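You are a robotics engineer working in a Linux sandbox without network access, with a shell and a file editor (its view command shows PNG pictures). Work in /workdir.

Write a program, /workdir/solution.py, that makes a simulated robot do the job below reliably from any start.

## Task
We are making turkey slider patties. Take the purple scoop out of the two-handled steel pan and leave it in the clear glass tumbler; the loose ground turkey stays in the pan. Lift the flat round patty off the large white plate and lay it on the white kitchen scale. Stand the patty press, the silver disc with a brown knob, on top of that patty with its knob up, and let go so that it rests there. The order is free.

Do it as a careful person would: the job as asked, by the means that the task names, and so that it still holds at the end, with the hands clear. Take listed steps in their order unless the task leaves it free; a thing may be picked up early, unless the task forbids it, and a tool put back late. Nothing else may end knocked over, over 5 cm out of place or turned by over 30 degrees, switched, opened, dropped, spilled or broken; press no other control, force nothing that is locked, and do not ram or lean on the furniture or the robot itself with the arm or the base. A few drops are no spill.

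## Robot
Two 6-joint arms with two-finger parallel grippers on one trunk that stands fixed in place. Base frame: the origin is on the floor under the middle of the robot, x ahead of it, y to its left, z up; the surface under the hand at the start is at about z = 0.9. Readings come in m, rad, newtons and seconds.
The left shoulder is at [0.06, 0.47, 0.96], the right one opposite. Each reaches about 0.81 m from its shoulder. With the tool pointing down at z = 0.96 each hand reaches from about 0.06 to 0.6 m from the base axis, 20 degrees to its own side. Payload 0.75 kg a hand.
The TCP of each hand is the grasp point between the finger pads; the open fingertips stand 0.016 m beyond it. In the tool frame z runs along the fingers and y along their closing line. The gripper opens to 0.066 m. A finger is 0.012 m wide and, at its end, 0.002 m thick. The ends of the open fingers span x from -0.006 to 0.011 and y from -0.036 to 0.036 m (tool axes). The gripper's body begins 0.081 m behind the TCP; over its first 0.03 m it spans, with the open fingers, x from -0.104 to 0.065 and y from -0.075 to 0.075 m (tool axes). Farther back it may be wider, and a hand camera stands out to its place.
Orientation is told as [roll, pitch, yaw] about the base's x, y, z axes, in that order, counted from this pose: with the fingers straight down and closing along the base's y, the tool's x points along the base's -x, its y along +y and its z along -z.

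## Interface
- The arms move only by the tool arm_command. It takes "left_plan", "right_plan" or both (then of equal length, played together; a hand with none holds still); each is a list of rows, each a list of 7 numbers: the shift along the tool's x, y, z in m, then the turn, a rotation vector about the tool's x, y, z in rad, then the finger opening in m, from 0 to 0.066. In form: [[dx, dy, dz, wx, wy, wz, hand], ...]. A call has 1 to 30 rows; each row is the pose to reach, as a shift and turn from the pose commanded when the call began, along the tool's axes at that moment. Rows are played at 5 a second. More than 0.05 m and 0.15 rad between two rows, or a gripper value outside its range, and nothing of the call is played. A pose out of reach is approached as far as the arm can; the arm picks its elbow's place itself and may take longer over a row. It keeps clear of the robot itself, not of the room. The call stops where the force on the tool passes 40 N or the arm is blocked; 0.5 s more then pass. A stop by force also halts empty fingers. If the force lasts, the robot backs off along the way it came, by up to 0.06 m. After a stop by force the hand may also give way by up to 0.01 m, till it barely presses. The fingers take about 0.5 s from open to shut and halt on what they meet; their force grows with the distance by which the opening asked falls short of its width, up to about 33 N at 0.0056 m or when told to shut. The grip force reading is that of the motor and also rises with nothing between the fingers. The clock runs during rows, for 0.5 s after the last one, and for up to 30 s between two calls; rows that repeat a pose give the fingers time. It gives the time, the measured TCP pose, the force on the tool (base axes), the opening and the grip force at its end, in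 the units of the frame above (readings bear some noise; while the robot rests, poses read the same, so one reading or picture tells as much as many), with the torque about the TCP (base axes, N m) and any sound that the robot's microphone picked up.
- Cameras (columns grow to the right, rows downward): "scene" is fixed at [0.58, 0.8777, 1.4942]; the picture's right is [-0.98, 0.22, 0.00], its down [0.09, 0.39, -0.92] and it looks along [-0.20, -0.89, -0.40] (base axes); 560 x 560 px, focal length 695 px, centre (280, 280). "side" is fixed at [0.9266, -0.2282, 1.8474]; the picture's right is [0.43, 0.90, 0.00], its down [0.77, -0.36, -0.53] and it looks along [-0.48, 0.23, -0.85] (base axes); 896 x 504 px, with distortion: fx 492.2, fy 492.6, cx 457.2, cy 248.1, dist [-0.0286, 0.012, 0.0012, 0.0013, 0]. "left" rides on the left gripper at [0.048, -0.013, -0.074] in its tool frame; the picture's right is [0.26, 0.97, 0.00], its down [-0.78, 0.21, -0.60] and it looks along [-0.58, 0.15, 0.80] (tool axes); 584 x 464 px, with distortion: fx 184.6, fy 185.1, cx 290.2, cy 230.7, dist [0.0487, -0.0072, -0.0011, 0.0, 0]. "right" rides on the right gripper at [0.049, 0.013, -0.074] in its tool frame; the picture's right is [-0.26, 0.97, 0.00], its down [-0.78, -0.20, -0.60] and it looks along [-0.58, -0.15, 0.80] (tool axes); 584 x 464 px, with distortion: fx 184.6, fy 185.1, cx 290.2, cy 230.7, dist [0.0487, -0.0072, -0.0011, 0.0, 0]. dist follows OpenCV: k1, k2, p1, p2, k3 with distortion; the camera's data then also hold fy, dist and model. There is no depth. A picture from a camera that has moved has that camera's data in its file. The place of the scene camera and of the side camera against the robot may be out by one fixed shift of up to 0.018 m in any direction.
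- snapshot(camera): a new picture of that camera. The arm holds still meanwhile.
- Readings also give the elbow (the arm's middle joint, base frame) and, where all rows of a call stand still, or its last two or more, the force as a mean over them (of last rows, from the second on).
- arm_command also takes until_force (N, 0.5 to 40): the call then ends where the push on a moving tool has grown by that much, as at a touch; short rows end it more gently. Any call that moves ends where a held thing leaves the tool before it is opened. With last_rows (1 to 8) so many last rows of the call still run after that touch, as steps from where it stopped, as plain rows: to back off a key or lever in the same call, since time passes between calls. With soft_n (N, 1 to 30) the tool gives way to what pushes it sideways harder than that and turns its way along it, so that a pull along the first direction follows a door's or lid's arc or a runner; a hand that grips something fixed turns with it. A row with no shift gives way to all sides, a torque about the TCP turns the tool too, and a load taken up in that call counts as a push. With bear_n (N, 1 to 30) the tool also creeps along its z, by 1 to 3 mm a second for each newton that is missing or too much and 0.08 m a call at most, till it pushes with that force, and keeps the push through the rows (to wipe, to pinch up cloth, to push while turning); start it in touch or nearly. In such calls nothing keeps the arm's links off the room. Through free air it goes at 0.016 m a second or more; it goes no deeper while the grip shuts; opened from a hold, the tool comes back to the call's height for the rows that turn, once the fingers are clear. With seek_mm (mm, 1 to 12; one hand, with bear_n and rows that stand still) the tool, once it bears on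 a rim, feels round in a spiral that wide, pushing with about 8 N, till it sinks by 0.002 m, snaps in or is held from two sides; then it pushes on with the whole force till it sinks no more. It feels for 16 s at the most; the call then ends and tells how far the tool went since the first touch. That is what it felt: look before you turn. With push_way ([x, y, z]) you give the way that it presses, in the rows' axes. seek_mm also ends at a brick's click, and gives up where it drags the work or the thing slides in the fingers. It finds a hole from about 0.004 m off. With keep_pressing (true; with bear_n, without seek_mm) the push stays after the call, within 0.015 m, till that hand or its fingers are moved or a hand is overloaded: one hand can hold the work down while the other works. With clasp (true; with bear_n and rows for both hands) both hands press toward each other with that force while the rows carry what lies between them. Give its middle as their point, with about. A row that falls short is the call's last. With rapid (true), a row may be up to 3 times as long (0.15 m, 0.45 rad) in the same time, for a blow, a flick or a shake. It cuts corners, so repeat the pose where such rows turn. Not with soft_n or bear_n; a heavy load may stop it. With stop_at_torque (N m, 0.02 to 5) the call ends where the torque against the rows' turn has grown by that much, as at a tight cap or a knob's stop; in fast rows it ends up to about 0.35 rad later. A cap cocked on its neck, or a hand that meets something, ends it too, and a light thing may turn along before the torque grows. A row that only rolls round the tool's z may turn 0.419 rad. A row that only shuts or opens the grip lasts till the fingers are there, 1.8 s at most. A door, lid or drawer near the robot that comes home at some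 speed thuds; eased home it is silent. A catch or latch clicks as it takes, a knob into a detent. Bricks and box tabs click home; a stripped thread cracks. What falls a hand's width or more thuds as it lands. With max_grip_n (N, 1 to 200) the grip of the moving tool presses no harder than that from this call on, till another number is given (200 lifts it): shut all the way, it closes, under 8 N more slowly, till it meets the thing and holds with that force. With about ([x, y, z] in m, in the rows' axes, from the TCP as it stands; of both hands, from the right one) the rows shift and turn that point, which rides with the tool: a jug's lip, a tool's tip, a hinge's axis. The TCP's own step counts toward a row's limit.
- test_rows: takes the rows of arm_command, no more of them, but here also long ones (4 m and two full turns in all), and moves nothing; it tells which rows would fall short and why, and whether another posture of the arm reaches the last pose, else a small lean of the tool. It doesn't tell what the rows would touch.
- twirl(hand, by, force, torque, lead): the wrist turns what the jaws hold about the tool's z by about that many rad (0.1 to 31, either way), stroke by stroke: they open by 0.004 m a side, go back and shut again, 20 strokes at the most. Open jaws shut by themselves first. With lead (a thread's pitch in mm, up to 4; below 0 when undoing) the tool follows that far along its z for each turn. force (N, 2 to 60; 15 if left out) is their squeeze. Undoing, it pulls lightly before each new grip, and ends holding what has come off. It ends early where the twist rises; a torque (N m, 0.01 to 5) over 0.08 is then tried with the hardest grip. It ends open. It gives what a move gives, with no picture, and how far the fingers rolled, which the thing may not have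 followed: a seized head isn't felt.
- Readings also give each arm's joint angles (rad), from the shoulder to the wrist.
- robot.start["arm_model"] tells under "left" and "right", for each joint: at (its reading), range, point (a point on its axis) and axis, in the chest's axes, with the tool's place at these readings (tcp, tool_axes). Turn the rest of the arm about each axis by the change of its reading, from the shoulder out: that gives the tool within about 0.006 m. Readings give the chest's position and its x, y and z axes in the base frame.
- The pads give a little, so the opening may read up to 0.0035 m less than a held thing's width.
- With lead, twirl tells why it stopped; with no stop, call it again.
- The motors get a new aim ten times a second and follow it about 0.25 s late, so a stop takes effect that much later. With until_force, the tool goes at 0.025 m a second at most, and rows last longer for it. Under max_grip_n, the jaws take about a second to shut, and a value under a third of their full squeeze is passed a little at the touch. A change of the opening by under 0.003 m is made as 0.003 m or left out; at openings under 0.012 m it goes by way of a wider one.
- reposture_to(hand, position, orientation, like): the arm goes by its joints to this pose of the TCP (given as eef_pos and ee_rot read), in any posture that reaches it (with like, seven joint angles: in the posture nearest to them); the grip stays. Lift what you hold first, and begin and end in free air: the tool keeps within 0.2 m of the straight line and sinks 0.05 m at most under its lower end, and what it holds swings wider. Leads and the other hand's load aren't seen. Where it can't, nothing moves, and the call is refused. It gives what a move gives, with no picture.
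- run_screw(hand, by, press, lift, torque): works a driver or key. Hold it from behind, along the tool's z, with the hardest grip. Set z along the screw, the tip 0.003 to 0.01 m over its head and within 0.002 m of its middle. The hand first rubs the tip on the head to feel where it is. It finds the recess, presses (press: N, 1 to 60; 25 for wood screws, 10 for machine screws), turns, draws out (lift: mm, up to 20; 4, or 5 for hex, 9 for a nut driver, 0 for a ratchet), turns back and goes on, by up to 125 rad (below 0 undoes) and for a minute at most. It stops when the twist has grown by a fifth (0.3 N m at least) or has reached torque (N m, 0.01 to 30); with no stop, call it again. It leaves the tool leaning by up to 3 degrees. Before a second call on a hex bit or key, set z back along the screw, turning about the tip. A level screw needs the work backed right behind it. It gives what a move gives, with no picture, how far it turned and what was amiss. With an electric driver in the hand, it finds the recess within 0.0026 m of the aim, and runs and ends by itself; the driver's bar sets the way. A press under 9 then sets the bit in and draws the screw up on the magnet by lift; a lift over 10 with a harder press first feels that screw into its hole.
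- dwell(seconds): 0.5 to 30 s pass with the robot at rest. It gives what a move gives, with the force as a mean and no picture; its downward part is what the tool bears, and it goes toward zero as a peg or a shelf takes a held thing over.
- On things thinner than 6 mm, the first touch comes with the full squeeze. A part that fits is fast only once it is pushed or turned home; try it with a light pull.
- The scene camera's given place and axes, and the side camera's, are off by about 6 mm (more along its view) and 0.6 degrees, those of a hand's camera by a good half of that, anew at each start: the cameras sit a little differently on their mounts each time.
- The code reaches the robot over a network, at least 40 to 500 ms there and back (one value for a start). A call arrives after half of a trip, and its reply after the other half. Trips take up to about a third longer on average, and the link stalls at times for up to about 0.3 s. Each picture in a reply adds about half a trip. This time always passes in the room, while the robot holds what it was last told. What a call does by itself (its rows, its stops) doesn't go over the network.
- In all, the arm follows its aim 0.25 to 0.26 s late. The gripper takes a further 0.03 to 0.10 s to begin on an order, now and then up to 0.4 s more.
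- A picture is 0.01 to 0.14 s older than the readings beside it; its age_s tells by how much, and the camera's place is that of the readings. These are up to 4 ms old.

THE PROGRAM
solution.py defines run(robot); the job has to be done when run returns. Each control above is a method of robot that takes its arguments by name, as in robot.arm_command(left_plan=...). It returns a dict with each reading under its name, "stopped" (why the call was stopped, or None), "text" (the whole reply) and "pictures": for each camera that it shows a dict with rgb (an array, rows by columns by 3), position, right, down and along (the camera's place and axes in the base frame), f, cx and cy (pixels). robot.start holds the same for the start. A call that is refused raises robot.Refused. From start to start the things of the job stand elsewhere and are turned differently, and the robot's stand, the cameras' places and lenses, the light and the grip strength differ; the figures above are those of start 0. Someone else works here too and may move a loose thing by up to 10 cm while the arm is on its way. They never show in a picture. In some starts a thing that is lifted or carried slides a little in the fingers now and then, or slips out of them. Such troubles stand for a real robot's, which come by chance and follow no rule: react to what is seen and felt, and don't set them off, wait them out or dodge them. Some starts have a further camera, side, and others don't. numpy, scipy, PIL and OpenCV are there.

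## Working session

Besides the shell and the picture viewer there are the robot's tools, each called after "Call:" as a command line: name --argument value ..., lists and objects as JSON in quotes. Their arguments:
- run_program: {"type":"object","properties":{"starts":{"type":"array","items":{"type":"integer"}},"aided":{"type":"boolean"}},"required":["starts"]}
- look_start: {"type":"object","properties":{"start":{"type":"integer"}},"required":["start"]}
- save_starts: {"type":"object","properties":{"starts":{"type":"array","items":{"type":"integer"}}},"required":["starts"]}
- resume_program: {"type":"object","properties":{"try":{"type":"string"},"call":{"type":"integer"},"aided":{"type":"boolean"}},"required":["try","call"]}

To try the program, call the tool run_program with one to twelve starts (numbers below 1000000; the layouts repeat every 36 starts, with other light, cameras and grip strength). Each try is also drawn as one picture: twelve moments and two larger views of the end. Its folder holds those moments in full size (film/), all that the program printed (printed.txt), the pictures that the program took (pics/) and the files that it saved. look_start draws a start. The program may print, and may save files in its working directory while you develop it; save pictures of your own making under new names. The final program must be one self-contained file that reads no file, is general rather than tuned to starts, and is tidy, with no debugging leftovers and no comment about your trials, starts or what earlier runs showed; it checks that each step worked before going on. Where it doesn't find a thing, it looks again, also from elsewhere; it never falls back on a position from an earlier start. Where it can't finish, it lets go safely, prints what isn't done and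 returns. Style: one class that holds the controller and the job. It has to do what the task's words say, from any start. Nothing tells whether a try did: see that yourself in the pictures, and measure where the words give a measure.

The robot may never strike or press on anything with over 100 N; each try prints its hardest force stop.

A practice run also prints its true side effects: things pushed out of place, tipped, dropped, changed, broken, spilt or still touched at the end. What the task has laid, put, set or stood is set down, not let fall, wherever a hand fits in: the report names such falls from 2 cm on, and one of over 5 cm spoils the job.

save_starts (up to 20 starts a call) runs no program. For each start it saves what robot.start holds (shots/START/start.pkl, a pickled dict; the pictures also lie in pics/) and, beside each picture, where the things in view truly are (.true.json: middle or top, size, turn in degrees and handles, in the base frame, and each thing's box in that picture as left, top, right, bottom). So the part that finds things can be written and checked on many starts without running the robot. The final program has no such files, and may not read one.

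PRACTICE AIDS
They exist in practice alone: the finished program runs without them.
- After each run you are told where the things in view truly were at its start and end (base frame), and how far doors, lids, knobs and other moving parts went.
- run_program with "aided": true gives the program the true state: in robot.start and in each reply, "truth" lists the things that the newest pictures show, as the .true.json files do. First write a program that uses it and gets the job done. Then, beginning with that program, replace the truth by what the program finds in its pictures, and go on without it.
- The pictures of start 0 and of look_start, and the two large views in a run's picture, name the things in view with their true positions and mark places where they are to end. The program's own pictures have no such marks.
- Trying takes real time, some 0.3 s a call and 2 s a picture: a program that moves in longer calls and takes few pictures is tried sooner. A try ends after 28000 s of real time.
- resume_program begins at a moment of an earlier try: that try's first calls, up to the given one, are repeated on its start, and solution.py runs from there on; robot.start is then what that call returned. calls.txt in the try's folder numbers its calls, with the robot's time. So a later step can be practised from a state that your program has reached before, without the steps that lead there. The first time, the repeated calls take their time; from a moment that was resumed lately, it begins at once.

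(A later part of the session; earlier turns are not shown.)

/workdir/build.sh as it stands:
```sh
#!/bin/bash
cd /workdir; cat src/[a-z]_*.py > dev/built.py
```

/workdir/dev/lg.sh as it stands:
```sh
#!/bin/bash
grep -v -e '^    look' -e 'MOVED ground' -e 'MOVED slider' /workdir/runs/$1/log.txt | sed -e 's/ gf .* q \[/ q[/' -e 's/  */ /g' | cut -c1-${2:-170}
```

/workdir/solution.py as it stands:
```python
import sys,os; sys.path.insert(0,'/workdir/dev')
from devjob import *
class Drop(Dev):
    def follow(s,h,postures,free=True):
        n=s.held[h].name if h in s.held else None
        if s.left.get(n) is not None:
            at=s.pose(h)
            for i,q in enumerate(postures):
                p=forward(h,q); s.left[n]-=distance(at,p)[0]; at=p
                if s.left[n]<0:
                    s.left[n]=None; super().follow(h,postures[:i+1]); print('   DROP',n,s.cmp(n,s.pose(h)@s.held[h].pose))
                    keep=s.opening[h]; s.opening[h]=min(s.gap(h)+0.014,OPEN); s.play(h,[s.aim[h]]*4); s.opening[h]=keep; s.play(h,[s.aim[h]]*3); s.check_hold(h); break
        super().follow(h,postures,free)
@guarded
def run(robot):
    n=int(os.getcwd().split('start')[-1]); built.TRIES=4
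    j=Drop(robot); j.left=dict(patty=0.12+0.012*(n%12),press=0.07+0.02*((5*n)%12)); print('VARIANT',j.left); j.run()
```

```bash
cd /workdir; sed -n 292,325p dev/built.py; cat src/c_*.py src/d_*.py src/e_*.py
```

```text
    return view.eye[:3, 3] + lines * ((height - view.eye[2, 3]) / np.minimum(lines[..., 2:], -1e-3))


def sample(image, uv):
    """Image values at pixels; NaN outside the picture."""
    uv = np.nan_to_num(uv, nan=-9.0)
    return map_coordinates(image, [uv[..., 1], uv[..., 0]], order=1, cval=np.nan)


def circle(radius, height, count):
    """Points of a level circle and their outward normals."""
    normals = flat(np.linspace(0, 2 * np.pi, count, endpoint=False))
    return radius * normals + height * UP, normals


def rounded_rectangle(half, corner, height, count):
    along = np.linspace(-1, 1, count)
    points, normals = [], []
    for side in (-1, 1):
        points += [np.c_[np.full(count, side * half[0]), along * (half[1] - corner), np.full(count, height)],
                   np.c_[along * (half[0] - corner), np.full(count, side * half[1]), np.full(count, height)]]
        normals += [np.tile([side, 0.0, 0.0], (count, 1)), np.tile([0.0, side, 0.0], (count, 1))]
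    return np.concatenate(points), np.concatenate(normals)


OUTLINES = {"plate": circle(PLATE_RADIUS, PLATE_RIM, 72),
            "scale": rounded_rectangle(SCALE_HALF, SCALE_CORNER, SCALE_TOP - 0.0015, 18)}


def picture_normals(to_pixels, points, normals):
    """Pixels of a level outline and its unit outward normals in the picture."""
    uv = to_pixels(points)
    along = unit(to_pixels(points + 1e-4 * np.cross(UP, normals)) - uv)
    across = np.stack([along[..., 1], -along[..., 0]], -1)


class Job:
    """The controller of both arms, what it knows of the table, and the job."""

    def __init__(self, robot):
        self.robot = robot
        self.reading, self.joints = {}, {}
        self.note(robot.start)
        self.aim = dict(self.joints)
        self.opening = {hand: OPEN for hand in HANDS}
        self.trail = {hand: TRAIL.copy() for hand in HANDS}
        self.mount = {hand: inverse(self.reading[hand]) @ new_view(hand, robot.start["pictures"][hand]).given
                      for hand in HANDS}
        self.fixed = [name for name in FIXED if name in robot.start["pictures"]]
        self.state, self.spread = FIRST_STATE.copy(), np.diag(FIRST_SPREAD ** 2)
        self.landmarks, self.things, self.held = set(), {}, {}
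        self.missed, self.unknown = [], 0.13

    # Moving.

    def note(self, reply):
        self.reply = reply
        for hand in HANDS:
            axes = Rotation.from_euler("xyz", reply[hand + "_ee_rot"]).as_matrix() @ TOOL_DOWN
            self.reading[hand] = frame(reply[hand + "_eef_pos"], axes)
            read = np.array(reply[hand + "_joint angles"])[[0, 1, 3, 4, 5, 6]]
            finer = backward(hand, self.reading[hand])
            self.joints[hand] = finer if np.abs(finer - read).max() < 0.01 else read

    def offsets(self, hand):
        return self.state[SLOTS[hand]][:6]

    def posture(self, hand):
        return self.joints[hand] + self.offsets(hand)

    def pose(self, hand):
        return forward(hand, self.posture(hand))

    def gap(self, hand):
        return self.reply[hand + "_finger_gap"]

    def within_range(self, hand, q):
        return ((JOINT_LOW < q - self.offsets(hand)) & (q - self.offsets(hand) < JOINT_HIGH)).all()

    def solve(self, hand, pose):
        q = backward(hand, pose)
        return q if self.within_range(hand, q) else None

    def reset_aim(self, hand):
        """Make the robot's commanded pose known again by setting it outright."""
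        self.aim[hand] = self.joints[hand]
        q = np.clip(self.joints[hand] - self.trail[hand].mean(0), JOINT_LOW, JOINT_HIGH)
        pose = forward(hand, q)
        self.note(self.robot.reposture_to(
            hand=hand, position=pose[:3, 3].tolist(), like=np.insert(q, 2, 0.0).tolist(),
            orientation=Rotation.from_matrix(pose[:3, :3] @ TOOL_DOWN).as_euler("xyz").tolist()))
        self.aim[hand] = q

    def play(self, hand, aims, **options):
        """Send joint aims as rows, thirty to a call; False if the robot stopped short."""
        steps, pending = [self.aim[hand]], list(aims)
        while pending:
            shift, angle = distance(forward(hand, steps[-1]), forward(hand, pending[0]))
            if shift > 0.048 or angle > 0.145:
                pending.insert(0, (steps[-1] + pending[0]) / 2)
            else:
                steps.append(pending.pop(0))
        for first in range(1, len(steps), 30):
            origin = inverse(forward(hand, self.aim[hand]))
            moves = [origin @ forward(hand, aim) for aim in steps[first:first + 30]]
            rows = [[*move[:3, 3].tolist(), *turn_vector(move[:3, :3]).tolist(), self.opening[hand]] for move in moves]
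            self.note(self.robot.arm_command(**{hand + "_plan": rows}, **options))
            self.aim[hand] = steps[first:first + 30][-1]
            if self.reply["stopped"] or any("out of reach" in key for key in self.reply):
                self.reset_aim(hand)
                if hand in self.held:
                    self.check_hold(hand)
                return False
        return True

    def lead(self, hand, postures):
        """Aims that lead each joint through postures by as much as it trails, and the way each joint goes last."""
        at, aim, way, aims = self.joints[hand], self.aim[hand], np.zeros(6), []
        for wanted in np.subtract(postures, self.offsets(hand)):
            moving = np.abs(wanted - at) > 0.0008
            way = np.where(moving, np.sign(wanted - at), way)
            aim = np.where(moving, wanted - np.where(way > 0, *self.trail[hand]), aim)
            at = np.where(moving, wanted, at)
            aims.append(aim)
        return aims + [aim], way

    def follow(self, hand, postures, free=True):
        """Go through postures; a move that ends in free air tells how far the joints trail.

        Friction may read as a push and yielding meat as a lost load, so a stopped move is taken up again."""
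        for _ in range(6):
            aims, way = self.lead(hand, postures)
            if self.play(hand, aims):
                break
            postures = postures[np.abs(np.subtract(postures, self.posture(hand))).sum(1).argmin():]
        else:
            raise RuntimeError(f"the {hand} arm is held up")
        if free:
            seen = np.clip(self.joints[hand] - aims[-1], TRAIL - TRAIL_SLACK, TRAIL + TRAIL_SLACK)
            self.trail[hand] += 0.7 * np.array([way > 0, way < 0]) * (seen - self.trail[hand])

    def line(self, hand, start, goal, step=0.02):
        """Postures along a straight line of the tool; None if a part of it is out of reach."""
        postures = [self.solve(hand, pose) for pose in straight(start, goal, step)]
        return None if any(q is None for q in postures) else postures

    def glide(self, hand, goal, step=0.02, free=True):
        postures = self.line(hand, self.pose(hand), goal, step)
        if postures is None:
            raise RuntimeError(f"a straight move is out of the {hand} arm's reach")
        self.follow(hand, postures, free)

    def approach(self, hand, goal, tolerance=0.003):
        """Go straight to a goal. The joints stick on small moves, so a miss is mended by backing off and coming again."""
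        start = self.pose(hand)
        near = between(goal, start, min(0.02 / distance(start, goal)[0], 0.8))
        for _ in range(3):
            self.glide(hand, near, 0.008)
            self.glide(hand, goal, 0.005)
            if distance(self.pose(hand), goal)[0] < tolerance:
                return

    def swing(self, hand, first, second, step=0.03):
        """Postures along a straight line of the joints."""
        shift = distance(forward(hand, first), forward(hand, second))[0]
        count = int(max(shift / step, np.abs(second - first).max() / (3.5 * step))) + 1
        return [first + (second - first) * (i + 1) / count for i in range(count)]

    def grip(self, hand, opening, force=200):
        self.opening[hand] = opening
        if not any(self.play(hand, [self.aim[hand]] * 3, max_grip_n=force) for _ in range(3)):
            raise RuntimeError(f"the {hand} fingers are held up")

    # Looking. Every picture that shows the plate or the scale refines where the arms and cameras truly are.

    @property
    def table(self):
        return self.state[SLOTS["table"]][0]

    def landmark(self, name, state=None):
        state = self.state if state is None else state
        x, y, angle = state[SLOTS[name]]
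        return frame([x, y, state[SLOTS["table"]][0]], turn([0, 0, angle]))

    def camera(self, view, state):
        errors = state[SLOTS[view.name]]
        if view.name in FIXED:
            return view.given @ twist(errors)
        return forward(view.name, view.q + errors[:6] + state[SLOTS["play"]]) @ view.on_tool @ twist(errors[6:])

    def forget(self, name, guess):
        slot = SLOTS[name]
        self.spread[slot, :] = self.spread[:, slot] = 0
        self.state[slot], self.spread[slot, slot] = guess, np.diag(FIRST_SPREAD[slot] ** 2)

    def look(self, name):
        view = new_view(name, self.robot.snapshot(camera=name)["pictures"][name])
        return self.take_in(view)

    def take_in(self, view):
        self.forget("play", 0.0)
        if view.name in HANDS:
            view.q = self.joints[view.name]
            view.on_tool = inverse(forward(view.name, view.q)) @ view.given
        view.eye = self.camera(view, self.state)
        if view.name in HANDS:
            tool = view.eye @ inverse(self.mount[view.name] @ twist(self.state[SLOTS[view.name]][6:]))
            for side in (-1, 1):
                view.hidden |= cover(view, apply(tool, (FINGER + [0, self.gap(view.name) / 2, 0]) * [1, side, 1]), 8)
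        view.white[view.hidden] = view.shade[view.hidden] = np.nan
        view.tools = {hand: self.pose(hand) for hand in HANDS}
        view.found = [name for name in sorted(OUTLINES, key=self.doubt) if self.register(view, name)]
        return view

    def doubt(self, name):
        return np.sqrt(np.trace(self.spread[SLOTS[name], SLOTS[name]][:2, :2]))

    def slopes(self, function, state):
        value = function(state)
        return value, np.stack([function(state + step) - value for step in 1e-6 * np.eye(len(state))], -1) * 1e6

    def register(self, view, name):
        """Refine the calibration by one landmark's outline; take the landmark up anew if it has moved."""
        points, normals = OUTLINES[name]
        for fresh in (False, True) if name in self.landmarks else (True,):
            kept = self.state.copy(), self.spread.copy()
            if fresh:
                other = [self.landmark(n)[:2, 3] for n in OUTLINES if n != name and n in self.landmarks]
                score, guess = spot_white(view, name, self.table, *other)
                if score < 0.62 or name in self.landmarks and np.linalg.norm(guess[:2] - self.landmark(name)[:2, 3]) < 0.015:
                    return False
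                self.forget(name, guess)
            pose = self.landmark(name)
            middle, slope = self.slopes(lambda s: project(view, self.landmark(name, s)[:3, 3], self.camera(view, s)), self.state)
            if not np.isfinite(middle).all():
                return False
            reach = np.clip(3 * np.sqrt(np.trace(slope @ self.spread @ slope.T)), 5, 16 if fresh else 30)
            trace = trace_white(view, apply(pose, points), normals @ pose[:3, :3].T, reach)
            if trace is None and not fresh:
                return False
            if trace is not None and trace.share > (0.65 if fresh else 0.5) and self.update(view, name, trace):
                self.landmarks.add(name)
                return True
            self.state, self.spread = kept
        return False

    def update(self, view, name, trace):
        """One step of an iterated Kalman filter; refused if the outline is too far from where it was expected."""
        points = OUTLINES[name][0][trace.index]

        def misses(state):
            uv = project(view, apply(self.landmark(name, state), points), self.camera(view, state))
            return ((uv - trace.edges) * trace.across).sum(1) + state[SLOTS["bloom"]][0]

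        state = self.state
        for _ in range(3):
            miss, slope = self.slopes(misses, state)
            weight = np.linalg.inv(slope @ self.spread @ slope.T + np.eye(len(miss)) * EDGE_NOISE ** 2)
            surprise = slope @ (state - self.state) - miss
            gain = self.spread @ slope.T @ weight
            state = self.state + gain @ surprise
        if not surprise @ weight @ surprise < 30 + 0.3 * len(miss):
            return False
        self.state, self.spread = state, self.spread - gain @ slope @ self.spread
        self.spread = (self.spread + self.spread.T) / 2
        view.eye = self.camera(view, state)
        return True

    # Planning. Arms and what they carry are spheres, the things on the table upright tubes.

    def body(self, hand, q=None, opening=None, skip=()):
        q = self.posture(hand) if q is None else q
        balls = arm_balls(hand, q, self.gap(hand) if opening is None else opening)
        if hand in self.held and self.held[hand].name not in skip:
            return np.r_[balls, moved(forward(hand, q) @ self.held[hand].pose, LOADS[self.held[hand].name])]
        return balls

    def headroom(self, balls):
        """How far spheres are above the ground."""
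        return (balls[:, 2] - balls[:, 3] - self.ground(balls[:, :3], balls[:, 3])).min()

    def gaps(self, hand, postures, opening=None, skip=()):
        """Least clearance of an arm and its load, in some postures, from each obstacle in turn."""
        balls = np.concatenate([self.body(hand, q, opening, skip) for q in postures])
        gaps = [self.headroom(balls[balls[:, 3] > 0.01] if "fingertips" in skip else balls) - self.unknown, apart(balls, TRUNK)]
        if "arm" not in skip:
            gaps.append(apart(balls, self.body(OTHER[hand], skip=skip)))
        if "scoop" in self.things and "scoop" not in skip:
            gaps.append(apart(balls, moved(self.things["scoop"], SCOOP)))
        places = {**self.things, **{name: self.landmark(name) for name in self.landmarks}}
        for name, tubes in TUBES.items():
            if name not in skip and PART_OF.get(name, name) in places:
                x, y, z, size = moved(inverse(places[PART_OF.get(name, name)]), balls).T
                for at_x, at_y, inner, outer, top in tubes:
                    radius = np.hypot(x - at_x, y - at_y)
                    out, over = np.maximum(radius - outer, inner - radius if inner else -1), z - top
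                    gaps.append((np.where(np.minimum(out, over) > 0, np.hypot(out, over), np.maximum(out, over)) - size).min())
        return np.array(gaps)

    def room(self, hand, postures, opening=None, skip=()):
        return self.gaps(hand, postures, opening, skip).min()

    def ease(self, hand, postures):
        """How comfortable runs of postures are: 1 at best, less near the joints' limits, minus infinity beyond them."""
        read = postures - self.offsets(hand)
        spare = np.minimum(read - JOINT_LOW, JOINT_HIGH - read).min((-1, -2))
        smooth = (np.abs(np.diff(read, axis=-2)) < 1.2).all((-1, -2))
        return np.where(smooth & (spare > 0.03), np.minimum(spare / 0.25, 1) - 0.1 * np.abs(read[..., 3]).max(-1), -np.inf)

    def choose(self, hand, paths, merit=0.0, opening=None, skip=(), least=0.003):
        """The best of many short paths of the tool by comfort, merit and clearance: its score and its index."""
        postures = backward(hand, np.asarray(paths))
        scores = self.ease(hand, postures) + merit
        best = (-np.inf, None)
        for index in np.argsort(-scores)[:300]:
            if scores[index] + 1 <= best[0]:
                break
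            room = self.room(hand, postures[index], opening, skip)
            if room > least and scores[index] + min(room / 0.02, 1) > best[0]:
                best = (scores[index] + min(room / 0.02, 1), index)
        return best

    def route(self, hand, goal, margin, level=False):
        """Postures to a goal that keep clear of everything, or None; on a level route the tool goes in low straight lines."""
        start = self.posture(hand)
        first, last = forward(hand, start), forward(hand, goal)
        margins = np.minimum(margin, self.gaps(hand, [start, goal]) - 0.002)
        if level:
            side = unit(np.cross(UP, last[:3, 3] - first[:3, 3]))
            detours = (np.array([shifted(between(first, last, part), aside * side + rise * UP) for part in parts])
                       for aside, rise, parts in LEVEL_DETOURS)
            detours = (list(backward(hand, poses)) for poses in detours if poses[:, 0, 3].min() > min(NEAREST, first[0, 3]))
        else:
            detours = [[q - [0, rise, 0, 0, 0, 0] for q, rise in zip((start, goal), rises)] for rises in RAISES]
            offsets = np.random.default_rng(0).normal([0, -0.3, 0, 0, 0, 0], [0.3, 0.3, 0.4, 0.5, 0.4, 0.8], (60, 6))
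            detours += [[(start + goal) / 2 + offset] for offset in offsets * np.linspace(0.3, 1.3, 60)[:, None]]
        for stops in chain([[]], detours):
            if not all(self.within_range(hand, q) for q in stops):
                continue
            legs = [self.line(hand, forward(hand, a), forward(hand, b)) if level else self.swing(hand, a, b)
                    for a, b in zip([start, *stops], [*stops, goal])]
            if None not in legs and (self.gaps(hand, sum(legs, [])) > margins).all():
                return sum(legs, [])
        return None

    def rise(self, hand, margin=0.03):
        """Raise the arm at the shoulder until it and its load are clear."""
        postures = [self.posture(hand)]
        while len(postures) < 16 and self.room(hand, postures[-1:], skip=("arm",)) < margin:
            postures.append(postures[-1] - [0, 0.02, 0, 0, 0, 0])
        if len(postures) > 1:
            self.follow(hand, postures[1:])

    def travel(self, hand, pose, level=False):
        goal = self.solve(hand, pose)
        for margin in () if goal is None else (0.022, 0.01) if level else (0.03, 0.015):
            postures = self.route(hand, goal, margin, level)
            if postures:
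                return self.follow(hand, postures)
        raise RuntimeError(f"the {hand} arm has no clear way")

    def park(self, hand):
        self.travel(hand, frame([0.27, -0.55 * SIGN[hand], 1.2], tool_axes(-0.3 * SIGN[hand], 0.2)))

    def look_at(self, hand, target, away, swing=0.0, tilt=0.3, spin=0.0):
        """A picture of a point from about the given side, or from the nearest free place; None if there is none."""
        changes = sorted(product((0, 0.15, -0.15, 0.3, 0.45, 0.6, 0.8), (0, 0.3, -0.3, 0.6, -0.6), (0, 0.04, 0.08, 0.14, 0.22)),
                         key=lambda change: np.abs(change) @ (1, 1, 5))
        for lean, aside, farther in changes:
            axes = tool_axes(bearing(hand, target) + swing + aside, tilt + lean, spin)
            q = self.solve(hand, frame(target - axes @ ((away + farther) * unit([-0.1, 0, 1]) + self.mount[hand][:3, 3]), axes))
            postures = q is not None and self.room(hand, [q]) > 0.04 and self.route(hand, q, 0.03)
            if postures:
                self.follow(hand, postures)
                return self.look(hand)
        return None
```

```bash
cd /workdir; cat src/f_*.py src/h_*.py; cat dev/devjob.py dev/sol_full.py dev/ev2.sh
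```

```text
    # Finding things.

    def nearer(self, point):
        return min((hand for hand in HANDS if hand not in self.held), key=lambda hand: np.linalg.norm(point - SHOULDER[hand]))

    def inspect(self, hand, target, away, sides=SIDES):
        views = [self.look_at(hand, target, away, *side) for side in sides]
        return [view for view in views if view is not None]

    def find_landmarks(self):
        for hand, ahead, aside, tilt in [("right", 0.27, 0.3, 0.3), ("right", 0.33, 0.5, 0.5), ("right", 0.36, 0.15, 0.5),
                                         ("left", 0.33, 0.2, 0.4), ("left", 0.3, 0.45, 0.4)]:
            self.park(OTHER[hand])
            self.travel(hand, frame([ahead, -SIGN[hand] * aside, 1.24], tool_axes(0.1 * SIGN[hand], tilt)))
            self.look(hand)
            if len(self.landmarks) == len(OUTLINES):
                return
        raise RuntimeError("the plate and the scale are not to be seen")

    def survey(self, sides):
        """Pictures of the whole work place from each free hand and from the fixed cameras."""
        views = []
        for hand in [hand for hand in ("right", "left") if hand not in self.held]:
            if OTHER[hand] not in self.held:
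                self.park(OTHER[hand])
            views += self.inspect(hand, self.landmark("scale")[:3, 3] + [0.03, -0.13 * SIGN[hand], 0], 0.34, sides)
            self.park(hand)
        views += [self.look(name) for name in self.fixed]
        self.forget("play", 0.0)
        for view in views:
            view.eye = self.camera(view, self.state)
        return views

    def ground(self, points, margin=0.0):
        """Height of what lies under points or within a margin of them: the scale, the plate or the table."""
        out = np.abs(apply(inverse(self.landmark("scale")), points)[..., :2]) - SCALE_HALF
        radius = np.linalg.norm((points - self.landmark("plate")[:3, 3])[..., :2], axis=-1)
        plate = np.interp(radius, (0.6 * PLATE_RADIUS, PLATE_RADIUS), (PLATE_WELL, PLATE_RIM)) * (radius < PLATE_RADIUS + margin)
        return self.table + np.maximum(SCALE_TOP * (out.max(-1) < margin), plate)

    def rested(self, scoop):
        """A scoop's pose, raised as far as it would reach into the ground."""
        return shifted(scoop, np.clip(-self.headroom(moved(scoop, SCOOP)), 0, 0.003) * UP)

    def spot_patty(self, views, near, half):
        """The patty's outline, searched window by window outward from a place; of several pictures, two must agree."""
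        def level(point):
            return np.r_[point[:2], self.ground(point + LOADS["patty"][:, :3]).mean() + PATTY_MIDDLE]

        for window in sorted(level_grid(near, (half, half), 0.04, 0.0).reshape(-1, 3), key=lambda at: np.linalg.norm(at - near)):
            if "pan" in self.things and np.linalg.norm((window - self.things["pan"][:3, 3])[:2]) < PAN_RADIUS + 0.03:
                continue
            middles = []
            for view in sorted(views, key=lambda view: np.linalg.norm((view.eye[:3, 3] - window)[:2]))[:5]:
                outline = patty_outline(view, level(window))
                outline = None if outline is None else patty_outline(view, level(centroid(outline)))
                if outline is not None:
                    if len(views) == 1 or any(np.linalg.norm(centroid(outline) - middle) < 0.015 for middle in middles):
                        return outline
                    middles.append(centroid(outline))
        return None

    def spot(self, name, views, near, half):
        """Pose of a thing that these pictures show within reach of a place; None if they do not."""
        if not views:
            return None
        if name == "scoop":
            sights = scoop_sights(views)
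            pose = spot_scoop(sights, self.table) if sights and sights.count > 1 else None
            return None if pose is None else self.rested(pose)
        if name == "patty":
            outline = self.spot_patty(views, near, min(half, 0.24))
            return None if outline is None else frame(centroid(outline) - PATTY_MIDDLE * UP)
        bases = (0.0, 0.012, 0.024, 0.036) if name == "press" else (0.0,)
        stands = [frame([*near[:2], self.table + base]) for base in bases]
        score, pose = max((spot_rings(views, name, stand, (min(half, 0.32), half)) for stand in stands), key=lambda fit: fit[0])
        if name == "press":
            leaning = [frame([*pose[:2, 3], stand[2, 3]], turn(0.25 * flat(angle)))
                       for stand, angle in product(stands[1:], np.arange(8) * np.pi / 4)]
            score, pose = fit_press(views, [pose, *leaning])
        return pose if score > SEEN[name] else None

    def examine(self, name, guess):
        """Pose of a thing by close pictures of where it is thought to be; None if they do not show it."""
        target = apply(guess, [0, 0, 0.0 if name == "patty" else 0.04])
        hand = self.nearer(target)
        if OTHER[hand] not in self.held:
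            self.park(OTHER[hand])
        views = self.inspect(hand, target, 0.22, SIDES[2:] if name == "patty" else SIDES)
        if name in ("scoop", "tumbler"):
            views += [self.look(camera) for camera in self.fixed]
        return self.spot(name, views, guess[:3, 3], 0.12)

    def find(self, name):
        """Look for a thing closely where it was last, else all over the table and then closely."""
        for sides in (None, SURVEY[:3], SURVEY[3:]):
            guess = self.things.get(name)
            if sides:
                near = self.things.get(name, self.landmark("plate" if name == "patty" else "scale"))
                guess = self.spot(name, self.survey(sides), near[:3, 3], 0.6)
            for _ in range(3):
                pose = None if guess is None else self.examine(name, guess)
                if pose is None:
                    break
                self.things[name] = pose
                if distance(guess, pose)[0] < 0.03:
                    return pose
                guess = pose
        raise RuntimeError(f"the {name} is not to be seen")

    def begin(self):
        """Calibrate both arms and take stock of the table."""
        for hand in HANDS:
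            self.reset_aim(hand)
        self.find_landmarks()
        views = self.survey(SURVEY)
        for name in ("pan", "scoop", "tumbler", "press", "patty"):
            near = self.landmark("plate" if name == "patty" else "scale")[:3, 3] + [0.2 * (name == "pan"), 0, 0]
            pose = self.spot(name, views, near, 0.6)
            if pose is not None:
                self.things[name] = pose
            elif name != "pan":
                self.find(name)
        if "pan" not in self.things:
            scoop = self.things["scoop"]
            self.things["pan"] = frame((scoop[:3, 3] + 0.17 * unit(scoop[:3, 2] * [1, 1, 0])) * [1, 1, 0] + self.table * UP)
        self.things["pan"], self.unknown = spot_handles(views, self.things["pan"]), 0.0
        return True

    # The whole job.

    def put_back(self, hand):
        """Set a load down where it was taken from."""
        load = self.held[hand]
        rest = load.source @ inverse(load.pose)
        if load.name == "scoop":
            self.travel(hand, shifted(rest, 0.13 * UP))
        else:
            self.travel(hand, shifted(rest, 0.03 * UP), level=True)
        self.lower(hand, rest)

    def let_go(self, hand):
        """Bring a load as far down as there is room, and open the hand."""
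        room = self.room(hand, [self.posture(hand)], skip=("arm",))
        self.attempt(self.glide, hand, shifted(self.pose(hand), -max(room, 0) * UP), 0.005, False)
        self.release(hand)

    def recover(self, keep=()):
        """After a mishap: give up a load that is gone, set down one that is still held, and get the hands clear."""
        for hand, load in list(self.held.items()):
            if not self.holds(hand, load.name):
                self.release(hand)
            elif load.name not in keep:
                self.attempt(self.put_back, hand)
                if hand in self.held:
                    self.let_go(hand)
        for hand in HANDS:
            self.rise(hand)

    def attempt(self, step, *arguments):
        try:
            return step(*arguments)
        except (RuntimeError, self.robot.Refused) as trouble:
            print(f"{step.__name__}: {trouble}")
            return None

    def persist(self, step):
        """Repeat a step until it is seen to be done; gives the number of tries that it took, or None."""
        for tries in range(TRIES):
            done = self.attempt(step)
            if done:
                return tries
            if done is None:
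                self.attempt(self.recover, ("scoop",))
        self.attempt(self.recover)
        return None

    def run(self):
        """Take the steps in turn until all three stand checked without anything being touched in between."""
        steps = {"the patty is not on the scale": self.lay_patty, "the press is not on the patty": self.stand_press,
                 "the scoop is not in the tumbler": self.move_scoop}
        tries, calm = dict.fromkeys(steps), 0
        if self.persist(self.begin) is not None:
            for lack in islice(cycle(steps), 3 * len(steps)):
                tries[lack] = self.persist(steps[lack])
                calm = {0: calm + 1, None: 0}.get(tries[lack], 1)
                if calm == len(steps):
                    break
        self.attempt(self.recover)
        for hand in HANDS:
            self.attempt(self.park, hand)
        lacks = [lack for lack, count in tries.items() if count is None]
        print("Not done: " + "; ".join(lacks) if lacks else "Done.")


def run(robot):
    Job(robot).run()
import sys,pickle,time,functools,traceback; sys.path.insert(0,'/workdir/dev')
from built import *
import built
np.set_printoptions(precision=4,suppress=True,linewidth=220)
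NAMES={'press':'patty press','tumbler':'tumbler','scoop':'purple portion scoop','scale':'kitchen scale','plate':'white patty plate'}
class Counted:
    def __init__(s,r): s.r=r; s.calls=0; s.start=r.start; s.Refused=r.Refused
    def __getattr__(s,n):
        f=getattr(s.r,n)
        def g(**k): s.calls+=1; return f(**k)
        return g
class Dev(Job):
    def __init__(s,robot,resume=None,quiet=True):
        if quiet: sys.stdout=open('log.txt','w',buffering=1)
        pickle.dump(robot.start,open('start.pkl','wb')); s.truth={}; s.n=0; s.tag=''; s.nm=0
        robot=Counted(robot)
        if resume:
            s.__dict__.update(pickle.load(open('/workdir/runs/'+resume,'rb'))); s.robot=robot; robot.calls=s.calls
        else: super().__init__(robot)
    def mark(s,name,**more):
        s.more=more; s.calls=s.robot.calls; s.nm+=1; print('MARK',f'mark_{s.nm:02d}_{name}.pkl',s.robot.calls,'t',s.reply['time_s'])
        pickle.dump({k:v for k,v in s.__dict__.items() if k!='robot'},open(f'mark_{s.nm:02d}_{name}.pkl','wb'))
    def note(s,r):
        super().note(r); s.tr(r)
        if r.get('stopped'): print('   STOP',r['stopped'][:90],[np.round(s.joints[h],2) for h in HANDS if h in r['stopped']])
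        for k in r:
            if 'out of reach' in k: print('   SHORT',k,r[k])
        if 'sound' in r.get('text',''): print('   SOUND',[l for l in r['text'].splitlines() if 'sound' in l])
    def tr(s,r):
        for t in r.get('truth',[]):
            o=s.truth.get(t['name']); s.truth[t['name']]=t
            if o and 'centre' in t and any(w in t['name'] for w in('patty','tumbler','scoop','scale','steel','pan','board')) and np.linalg.norm(np.subtract(o['centre'],t['centre']))>0.004 and not any(l.name in t['name'] for l in s.held.values()):
                print('   MOVED',t['name'],o['centre'],'->',t['centre'],t.get('tilt'),'call',s.robot.calls,'tools',[s.pose(h)[:3,3].round(2) for h in HANDS])
    def look(s,name,tag=None):
        r=s.robot.snapshot(camera=name); s.tr(r); d=r['pictures'][name]
        v=s.take_in(new_view(name,d)); tag=tag or s.tag
        pickle.dump(dict(cam=name,pic=d,tag=tag,read={k:x for k,x in s.reply.items() if k not in('pictures','text','truth')},truth=dict(s.truth),eye=v.eye,hidden=np.packbits(v.hidden),state=s.state.copy(),things=dict(s.things),held=dict(s.held),q=dict(s.joints),tool={h:s.pose(h) for h in HANDS}),open(f'snap{s.n:03d}_{name}_{tag}.pkl','wb'))
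        print(f'    look {s.n} {name} {v.found}'); s.n+=1
        return v
    def mine(s,n):
        if n=='patty': n=next((k for k in s.truth if 'patty' in k and 'plate' not in k and 'press' not in k),None)
        else: n=NAMES.get(n)
        if n not in s.truth or 'kitchen scale' not in s.truth: return None
        k=s.truth['kitchen scale']
        return apply(s.landmark('scale')@inverse(frame([*k['centre'][:2],0.9],turn([0,0,np.radians(k['yaw'])]))),s.truth[n]['centre'])
    def cmp(s,n,pose):
        t=s.mine(n)
        if pose is None: return 'None'
        p=apply(pose,{'scoop':[-0.0065,0,0.082],'press':[0,0,0.0375],'tumbler':[0,0,0.046],'patty':[0,0,0.009]}.get(n,[0,0,0]))
        return f'{p} z{np.round(pose[:3,2],2)}'+('' if t is None else f' miss {np.round((p-t)*1e3,1)}')
    def spot(s,name,views,near,half):
        t=time.process_time(); p=super().spot(name,views,near,half); print(f'   spot {name} n={len(views)} half {half} -> {s.cmp(name,p)} ({time.process_time()-t:.1f}s)'); return p
    def show(s,h,tag,goal=None):
        p=s.pose(h); e='' if goal is None else f'err {np.round((p[:3,3]-goal[:3,3])*1e3,1)} {np.round(np.degrees(turn_vector(p[:3,:3]@goal[:3,:3].T)),1)}'
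        print(f"   {tag:7s} {h[0]} t={s.reply['time_s']} {p[:3,3]} {e} gap {s.gap(h)} gf {s.reply[h+'_grip_force']} F {s.reply[h+'_force']} q {np.round(s.joints[h],2)}")
    def glide(s,h,goal,*a,**k):
        try: super().glide(h,goal,*a,**k)
        finally: s.show(h,'glide',goal)
    def travel(s,h,goal,*a,**k):
        try: super().travel(h,goal,*a,**k)
        finally:
            if h in s.held or goal[2,3]<1.15: s.show(h,'travel',goal)
    def grip(s,h,*a,**k):
        try: super().grip(h,*a,**k)
        finally: s.show(h,'grip')
    def holds(s,h,name):
        r=super().holds(h,name); l=s.held.get(h); print('   holds',h,name,r,s.gap(h),l and s.cmp(l.name,s.pose(h)@l.pose),s.ptilt() if name=='patty' else ''); return r
    def ptilt(s):
        t=s.truth.get('turkey patty'); return t and f"top {1e3*(t['top_z']-t['centre'][2]):.0f} corners {[round(1e3*(c[2]-t['centre'][2])) for c in t['corners']]}"
    def measure_hold(s,h,*k):
        a=s.held[h].pose; v=super().measure_hold(h,*k); b=s.held[h].pose
        print('   in hand moved',np.round(np.array(distance(a,b))*[1e3,57.3],1),'max',np.round(1e3*v,1),s.cmp('scoop',s.pose(h)@b)); return v
    def pick_scoop(s):
        print('   truth scoop',{k:v for k,v in s.truth.get('purple portion scoop',{}).items() if k in('centre','yaw','tilt')}); t=time.process_time()
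        try: super().pick_scoop()
        finally:
            for h,l in s.held.items(): g=inverse(l.pose); print('   picked',h,'at',apply(g,PAD),'y',g[:3,1].round(2),'z',g[:3,2].round(2),f'{time.process_time()-t:.0f}s')
    def meeting(s,h):
        t=time.process_time(); r=super().meeting(h); print('   meeting',r[0][:3,3],r[0][:3,2],f'{time.process_time()-t:.1f}s'); return r
    def set_down(s,h,path,*a):
        print('   set_down goal',path[-1][:3,3]); super().set_down(h,path,*a)
    def attempt(s,step,*a):
        s.tag=step.__name__
        if step.__name__ in('begin','lay_patty','stand_press','move_scoop'): s.mark(step.__name__)
        print('STEP',step.__name__); r=super().attempt(step,*a); print('  ->',r); return r
    def jump(s,h,goal):
        q=s.solve(h,goal); assert q is not None,(goal,backward(h,goal)); s.follow(h,s.swing(h,s.posture(h),q))
def guarded(f):
    def g(robot):
        try: f(robot)
        except Exception: print(traceback.format_exc()); raise
    return g
import sys; sys.path.insert(0,'/workdir/dev')
from devjob import *
@guarded
def run(robot):
    built.TRIES=3
    Dev(robot).run()
#!/bin/bash
# compact events: dev/ev2.sh RUN_glob
cd /workdir; for d in runs/$1*; do echo -n "== ${d#runs/}: "; dev/lg.sh ${d#runs/} 200 | grep -E "MOVED (patty press|tumbler|kitchen|white|steel|turkey)|STOP.*(force|blocked)|SHORT|SOUND|^[a-z_]+:|Done|Not done|meeting|Trace|DROP|truth scoop" | sed -e 's/ tools .*//' -e 's/purple portion //' -e "s/'//g" -e 's/ miss.*//' -e 's/meeting.*/HO/' -e 's/move_scoop: the/ms:/' -e 's/lay_patty: the/lp:/' -e 's/stand_press: the/sp:/' -e 's/MOVED \([a-z ]*\)\[[^]]*\] ->/\1->/' -e 's/\(\.[0-9][0-9][0-9]\)[0-9]*/\1/g' -e 's/ call [0-9]*//' -e 's/is not in the \(.\).* hand/lost \1/' -e 's/0\././g' -e 's/,//g' | grep -v 'truth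 scoop.*\.984' | awk '{c[$0]++; if(c[$0]<=2)print}' | sed -e 's/  */ /g' | tr '\n' '|' | cut -c1-${2:-900}; echo; done
```

```bash
cd /workdir; cat src/g_*.py
```

```text
    # Taking and leaving.

    def take(self, hand, name, opening, force=200):
        thing = self.things.pop(name)
        self.held[hand] = SimpleNamespace(name=name, pose=inverse(self.pose(hand)) @ thing, source=thing)
        self.grip(hand, opening, force)
        # Fingers that went a little too far would open again if later rows asked for the first opening.
        self.opening[hand] = float(np.clip(self.gap(hand) - 0.0005, 0.0, opening))
        self.check_hold(hand)

    def release(self, hand, opening=OPEN):
        load = self.held.pop(hand)
        self.things[load.name] = self.pose(hand) @ load.pose
        self.grip(hand, opening)

    def holds(self, hand, name):
        """Whether a thing is between the fingers: soft meat by its colour there, anything else by its width."""
        if name != "patty":
            return GRIP_WIDTHS[name][0] < self.gap(hand) < GRIP_WIDTHS[name][1]
        view = self.look(hand)
        return meat_coloured(view, apply(self.pose(hand), level_grid((-0.018, 0), (0.004, 0.008), 0.002, 0.002)), shaded=True)

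    def check_hold(self, hand):
        if not self.holds(hand, self.held[hand].name):
            raise RuntimeError(f"the {self.held[hand].name} is not in the {hand} hand")

    def back_off(self, hand, way=0.06):
        self.glide(hand, self.pose(hand) @ frame([0, 0, -way]), 0.01)

    def set_down(self, hand, path, opening=OPEN):
        """Lower the load through poses of the tool, let go if it got there, and draw the hand back."""
        postures = [self.solve(hand, pose) for pose in path]
        if any(q is None for q in postures):
            raise RuntimeError(f"the place for the {self.held[hand].name} is out of reach")
        self.follow(hand, postures, free=False)
        if distance(self.pose(hand), path[-1])[0] > 0.018:
            raise RuntimeError(f"the {self.held[hand].name} did not get down to its place")
        self.release(hand, opening)
        self.back_off(hand, 0.05)

    def lower(self, hand, goal):
        self.set_down(hand, straight(self.pose(hand), goal, 0.0035))

    # The patty.

    def on_scale(self, point, within):
        return np.linalg.norm((apply(inverse(self.landmark("scale")), point) - WEIGHING_PAN)[:2]) < within

    def patty_grasp(self, hand, outline, spins):
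        """Fingertips just over the ground on both sides of the patty's narrowest width: the pose and that width."""
        middle, options = centroid(outline), []
        for spin, tilt, slope in product(spins, (0.0, 0.12, 0.25), (0.0, 0.14, -0.14, 0.28, -0.28)):
            axes = tool_axes(bearing(hand, middle) + spin, tilt)
            across = (outline - middle) @ axes[:, 1]
            at = (middle + axes[:, 1] * (across.max() + across.min()) / 2) * [1, 1, 0]
            axes = axes @ turn([slope, 0, 0])
            tips = at + np.outer(np.linspace(-OPEN / 2, OPEN / 2, 12), axes[:, 1])
            height = (self.ground(tips, 0.007) - tips[:, 2]).max() + 0.002
            options.append((frame(at + height * UP, axes) @ frame([-PATTY_AHEAD, 0, -FINGERTIP]), np.ptp(across),
                            -50 * np.ptp(across) - 150 * (height - self.table) - 0.1 * abs(spin) - 8 * tilt - abs(slope)))
        paths = [[shifted(pose, 0.075 * UP), pose] for pose, _, _ in options]
        index = self.choose(hand, paths, [merit for _, _, merit in options], OPEN, ("patty", "plate", "scale", "arm"), -0.002)[1]
        if index is None:
            raise RuntimeError("the patty is out of reach")
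        return options[index][:2]

    def lay_patty(self):
        """True if the patty lies on the scale; else one try at laying it there."""
        if self.on_scale(self.things["press"][:3, 3], 0.05):
            return True
        middle = self.find("patty")[:3, 3]
        if self.on_scale(middle, 0.035):
            return True
        hand = self.nearer(middle)
        spins = np.arange(-1.6, 1.61, 0.1)
        grasp = self.patty_grasp(hand, middle + circle(0.033, PATTY_MIDDLE, 64)[0], spins)[0]
        self.grip(hand, OPEN)
        for _ in range(2):
            self.travel(hand, shifted(grasp, 0.075 * UP))
            outline = self.spot_patty([self.look(hand)], middle, 0.0)
            if outline is None or np.linalg.norm((centroid(outline) - middle)[:2]) > 0.015:
                raise RuntimeError("the patty is no longer where it was")
            grasp, width = self.patty_grasp(hand, outline, spins)
            spins = [np.arctan2(-grasp[0, 1], grasp[1, 1]) - bearing(hand, middle)]
        self.things["patty"] = frame(centroid(outline))
        self.approach(hand, shifted(grasp, 0.024 * UP), 0.002)
        self.glide(hand, grasp, 0.004, free=False)
        self.take(hand, "patty", min(PATTY_SQUEEZE * width, PATTY_OPENING), 12)
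        for height, step in ((0.012, 0.003), (0.04, 0.005)):
            self.glide(hand, shifted(grasp, height * UP), step)
        self.check_hold(hand)
        self.travel(hand, shifted(self.patty_place(hand), 0.028 * UP), level=True)
        self.check_hold(hand)
        place = self.patty_place(hand)
        self.glide(hand, shifted(place, 0.02 * UP), 0.01)
        self.lower(hand, place)
        return False

    def patty_place(self, hand):
        """The tool's pose that has the held patty just over the weighing pan, as level as the reach allows."""
        target, now, load = apply(self.landmark("scale"), WEIGHING_PAN), self.pose(hand), self.held[hand].pose
        heading, poses, merits = np.arctan2(-now[0, 1], now[1, 1]), [], []
        for spin, tilt, short in product(np.arange(-1.6, 1.61, 0.2), np.arange(0, 0.91, 0.075), (0.0, 0.012)):
            axes = tool_axes(bearing(hand, target) + spin, tilt)
            lowest = 0.003 + FINGERTIP * np.cos(tilt) + 0.02 * np.sin(tilt)
            at = target - (axes @ load[:3, 3]) * [1, 1, 0] - short * flat(bearing(hand, target)) + lowest * UP
            poses.append(frame(at, axes))
            merits.append(-5 * tilt - 30 * short - 0.3 * abs(bearing(hand, target) + spin - heading))
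        index = self.choose(hand, [[shifted(pose, 0.03 * UP), pose] for pose in poses], merits, OPEN, ("patty", "scale"))[1]
        if index is None:
            raise RuntimeError("the scale is out of reach")
        return poses[index]

    # The press.

    def at_knob(self, hand, stand, hold):
        """The best pose of a hand that holds the press like this while it stands so: its score and the pose."""
        swings = np.arange(-1.6, 1.61, 0.2)
        poses = [stand @ twist([0, 0, 0, 0, 0, bearing(hand, stand[:3, 3]) + swing]) @ hold for swing in swings]
        paths = [[pose @ frame([0, 0, -0.06]), pose, shifted(pose, 0.035 * UP)] for pose in poses]
        score, index = self.choose(hand, paths, -0.1 * np.abs(swings), OPEN, ("press", "arm"))
        return score, None if index is None else poses[index]

    def over_patty(self, hand, seat, height):
        pose = self.at_knob(hand, frame(apply(self.landmark("scale"), seat)), inverse(self.held[hand].pose))[1]
        if pose is None:
            raise RuntimeError("the patty is out of reach")
        return shifted(pose, height * UP)

    def press_on_patty(self):
        press, patty = self.things["press"], self.things["patty"]
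        off = press[:3, 3] - patty[:3, 3]
        return np.linalg.norm(off[:2]) < 0.018 and off[2] > 0.006 and lean_of(press) < 0.17 and self.on_scale(press[:3, 3], 0.05)

    def stand_press(self):
        """True if the press stands level on the patty; else one try at standing it there."""
        stand = self.find("press")
        if self.press_on_patty():
            return True
        if not self.on_scale(stand[:3, 3], 0.09):
            self.find("patty")
        if not self.on_scale(self.things["patty"][:3, 3], 0.035):
            raise RuntimeError("the patty is not on the scale")
        seat = apply(inverse(self.landmark("scale")), self.things["patty"][:3, 3] + PATTY_HEIGHT * UP)
        holds = {tilt: frame(KNOB_MIDDLE * UP, tool_axes(0, tilt)) @ frame(-PAD) for tilt in np.arange(0, 1.21, 0.1)}
        ends = (stand, frame(apply(self.landmark("scale"), seat)))
        score, hand, tilt = max((min(self.at_knob(hand, end, holds[tilt])[0] for end in ends) - tilt, hand, tilt)
                                for hand, tilt in product(HANDS, holds))
        if not np.isfinite(score):
            raise RuntimeError("the press is out of reach")
        self.park(OTHER[hand])
        grasp = self.at_knob(hand, stand, holds[tilt])[1]
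        self.grip(hand, OPEN)
        self.travel(hand, grasp @ frame([0, 0, -0.06]))
        score, seen = spot_rings([self.look(hand)], "press", stand, (0.02, 0.02))
        if score < SEEN["press"]:
            raise RuntimeError("the press is no longer where it was")
        grasp = shifted(grasp, seen[:3, 3] - stand[:3, 3])
        self.things["press"] = grasp @ inverse(holds[tilt])
        self.approach(hand, grasp)
        self.take(hand, "press", 0.0)
        self.glide(hand, shifted(grasp, 0.03 * UP), 0.005)
        self.travel(hand, self.over_patty(hand, seat, 0.025), level=True)
        views = [self.look(camera) for camera in (hand, *self.fixed)]
        self.check_hold(hand)
        load = self.held[hand]
        score, seen = fit_press(views, [shifted(self.pose(hand) @ load.pose, -slid * UP) for slid in (0, 0.006, 0.012)])
        if score > SEEN["held press"]:
            load.pose = inverse(self.pose(hand)) @ seen
        self.glide(hand, self.over_patty(hand, seat, 0.014), 0.006)
        self.lower(hand, self.over_patty(hand, seat, 0.0))
        return False

    # The scoop.

    def scoop_entry(self, hand, in_hand, start, stay=0.3):
        """The best way for a hand to put the scoop that it holds like this into the tumbler: score and index.

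        Ways for which the wrist has to turn little from its start are preferred by the weight stay."""
        tools = self.things["tumbler"] @ ENTRIES @ inverse(in_hand)
        paths = np.concatenate([tools, tools[:, 1:] @ frame([0, 0, -0.05])], 1)
        turned = np.linalg.norm((backward(hand, tools[:, 0]) - backward(hand, start))[:, 3:], axis=1)
        return self.choose(hand, paths, np.minimum(ENTRY_PLAY / 0.006, 1.2) - stay * turned, SCOOP_OPENING, ("scoop", "arm"), 0.004)

    def scoop_picks(self, skew, cant, least):
        """Scores of the hands and grasps that reach the scoop where it lies; best are those that also reach the tumbler."""
        scoop, near = self.things["scoop"], self.nearer(self.things["tumbler"][:3, 3])
        for grasp in scoop_grasps((0.016, 0.035, 0.055, 0.075, 0.095), skew, cant):
            depth = apply(grasp, PAD)[2]
            inset = max(-self.headroom(moved(scoop @ grasp, hand_balls(SCOOP_OPENING))), 0) / max(-(scoop @ grasp)[2, 2], 0.1)
            grasp = grasp @ frame([0, 0, -inset])
            path = [scoop @ grasp @ frame([0, 0, -0.05]), scoop @ grasp, drawn_out(scoop) @ grasp]
            missed = sum(np.all(np.less(distance(path[1], pose), (0.012, 0.5))) for pose in self.missed)
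            for hand in HANDS if inset < 0.011 - 0.012 * abs(cant) else ():
                merit = -100 * inset - missed - 4 * abs(skew) - 6 * abs(cant)
                score = self.choose(hand, [path], merit, SCOOP_OPENING, REACHED_INTO, least)[0]
                if np.isfinite(score):
                    handed = -2 - 40 * min(depth, 0.08 - 0.5 * depth) - 2 * (1 - grasp[2, 2]) - 2 * (hand == near)
                    yield score + max(self.scoop_entry(hand, inverse(grasp), path[2])[0], handed), hand, grasp

    def sight_scoop(self, hand, below=0.0):
        """Pictures of a held scoop, by the other hand and the fixed cameras."""
        target = apply(self.pose(hand) @ self.held[hand].pose, [0, 0, 0.11]) - below * UP
        views = self.inspect(OTHER[hand], target, 0.22, ((0.6, 0.8, 0), (-0.6, 0.8, 0), (0, 0.5, 0)))
        return views + [self.look(camera) for camera in self.fixed]

    def measure_hold(self, hand, views):
        """Find in pictures how the scoop sits in a hand; gives how far that is from what was thought."""
        self.check_hold(hand)
        load, sights = self.held[hand], scoop_sights(views, hand)
        pose = fit_scoop(sights, [load.pose], 0.02, 0.4) if sights else None
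        if pose is None:
            raise RuntimeError(f"the scoop is not to be seen in the {hand} hand")
        load.pose, before = pose, load.pose
        return np.linalg.norm(apply(pose, SCOOP[:, :3]) - apply(before, SCOOP[:, :3]), axis=1).max()

    def pick_scoop(self):
        picks = []
        for least in (0.004, -0.004):
            for skew, cant in ASKEW:
                if not any(score > -4 * (abs(skew) + abs(cant)) for score, _, _ in picks):
                    picks += self.scoop_picks(skew, cant, least)
            if picks:
                break
        else:
            raise RuntimeError("the scoop is out of reach")
        _, hand, grasp = max(picks, key=lambda pick: pick[0])
        self.park(OTHER[hand])
        self.grip(hand, SCOOP_OPENING)
        self.travel(hand, self.things["scoop"] @ grasp @ frame([0, 0, -0.05]))
        sights = scoop_sights([self.look(hand)])
        scoop = fit_scoop(sights, [self.things["scoop"]], 0.006, 0.03, (0.0,)) if sights else None
        if scoop is None or distance(scoop, self.things["scoop"])[0] > 0.015:
            raise RuntimeError("the scoop is no longer where it was")
        self.things["scoop"] = scoop = self.rested(scoop)
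        self.missed.append(scoop @ grasp)
        self.approach(hand, scoop @ grasp)
        self.take(hand, "scoop", 0.0)
        self.glide(hand, drawn_out(scoop) @ grasp, 0.006)
        onward = self.line(hand, self.pose(hand), drawn_out(scoop, 0.06, 0.11) @ grasp, 0.01)
        if onward and self.room(hand, onward[len(onward) // 2:], skip=("hollow", "arm")) > 0.002:
            self.follow(hand, onward)
        self.rise(hand, 0.02)
        self.check_hold(hand)
        self.missed.pop()

    def meeting(self, giver):
        """Where the hands meet: the scoop's pose there, and the taker's grasp; best is one that goes on into the tumbler."""
        taker, tumbler = OTHER[giver], self.things["tumbler"][:3, 3]
        in_hand = self.held[giver].pose
        holding = moved(inverse(in_hand), hand_balls(SCOOP_OPENING))
        scoops = np.array([frame([x, y, self.table + z], tool_axes(heading, tilt, roll)) for x, y, z, heading, tilt, roll in product(
            tumbler[0] + np.array([-0.12, -0.06, 0.0]), (-0.08, 0.0, 0.08), (0.2, 0.26), np.arange(12) * np.pi / 6,
            (0.3, 0.7, 1.1), np.arange(8) * np.pi / 4)])
        giving = backward(giver, (scoops @ inverse(in_hand))[:, None] @ np.array([np.eye(4), frame([0, 0, -0.06])]))
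        eases = self.ease(giver, giving)
        scoops, giving, eases = (values[np.isfinite(eases)] for values in (scoops, giving, eases))
        best = (-np.inf, None, None)
        for grasp in scoop_grasps((0.016, 0.035, 0.05, 0.06)):
            between_hands = apart(moved(grasp, hand_balls(SCOOP_OPENING)), holding)
            if between_hands < 0.008:
                continue
            entry = max(self.scoop_entry(taker, inverse(grasp), grasp, 0.0)[0], -4 - 40 * apply(grasp, PAD)[2] + 2 * grasp[2, 2])
            taking = backward(taker, (scoops @ grasp)[:, None] @ np.array([frame([0, 0, -0.06]), np.eye(4)]))
            scores = entry + eases + self.ease(taker, taking) + min(between_hands / 0.02, 1) - 3 * scoops[:, 2, 3]
            for index in np.argsort(-scores)[:40]:
                if scores[index] <= best[0]:
                    break
                if min(self.room(giver, giving[index], skip=("arm",)), self.room(taker, taking[index], skip=("arm",))) > 0.03 and \
                        apart(*(arm_balls(*arm, OPEN)[10:] for arm in ((giver, giving[index, 0]), (taker, taking[index, 1])))) > 0.025:
                    best = (scores[index], scoops[index], grasp)
        if best[1] is None:
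            raise RuntimeError("the hands cannot pass the scoop on")
        return best[1:]

    def hand_over(self, giver):
        taker, load = OTHER[giver], self.held[giver]
        for _ in range(3):
            scoop, grasp = self.meeting(giver)
            self.park(taker)
            self.travel(giver, scoop @ inverse(load.pose))
            views = self.sight_scoop(giver)
            if self.measure_hold(giver, views) < 0.02:
                break
        self.grip(taker, SCOOP_OPENING)
        self.travel(taker, self.pose(giver) @ load.pose @ grasp @ frame([0, 0, -0.06]))
        self.measure_hold(giver, views + [self.look(taker)])
        self.approach(taker, self.pose(giver) @ load.pose @ grasp)
        self.grip(taker, 0.0)
        if self.holds(taker, "scoop"):
            load.pose, self.held = inverse(grasp), {taker: load}
        empty = giver if taker in self.held else taker
        self.grip(empty, SCOOP_OPENING)
        self.back_off(empty)

    def scoop_in_tumbler(self):
        bowl = apply(self.things["scoop"], BOWL[:, :3].mean(0)) - self.things["tumbler"][:3, 3]
        return np.linalg.norm(bowl[:2]) < 0.028 and bowl[2] < 0.065

    def move_scoop(self):
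        """True if the scoop stands in the tumbler; else one try at putting it there."""
        self.find("tumbler")
        if not self.held:
            self.find("scoop")
            if self.scoop_in_tumbler():
                return True
            self.pick_scoop()
        hand, load = next(iter(self.held.items()))
        for _ in range(3):
            if self.scoop_entry(hand, load.pose, self.pose(hand))[1] is None:
                self.hand_over(hand)
                hand = next(iter(self.held))
        for sighted in range(4):
            index = self.scoop_entry(hand, load.pose, self.pose(hand), 1.5 if sighted else 0.3)[1]
            if index is None:
                raise RuntimeError("the tumbler is out of reach")
            entry = self.things["tumbler"] @ ENTRIES[index]
            self.park(OTHER[hand])
            shift, angle = distance(self.pose(hand) @ load.pose, entry[0])
            if sighted and shift < 0.05 and angle < 0.6:
                break
            self.travel(hand, entry[0] @ inverse(load.pose))
            views = self.sight_scoop(hand, 0.05)
            self.measure_hold(hand, views)
            tumbler = self.spot("tumbler", views, self.things["tumbler"][:3, 3], 0.12)
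            if tumbler is None:
                raise RuntimeError("the tumbler is no longer where it was")
            self.things["tumbler"] = tumbler
        else:
            raise RuntimeError("the scoop does not get over the tumbler")
        bowl = frame(BOWL[:, :3].mean(0))
        path = [pose @ inverse(load.pose @ bowl) for pose in straight(*(entry @ bowl), 0.005)]
        self.glide(hand, entry[0] @ inverse(load.pose), 0.008)
        self.glide(hand, path[2], 0.005)
        self.check_hold(hand)
        self.set_down(hand, path[3:], SCOOP_OPENING)
        self.rise(hand)
        return False
```

```bash
cd /workdir; ./build.sh; cp dev/sol_full.py solution.py; sed -i 's/built.TRIES=3/built.TRIES=5/' solution.py dev/sol_full.py; cat solution.py
```

```text
import sys; sys.path.insert(0,'/workdir/dev')
from devjob import *
@guarded
def run(robot):
    built.TRIES=5
    Dev(robot).run()
```

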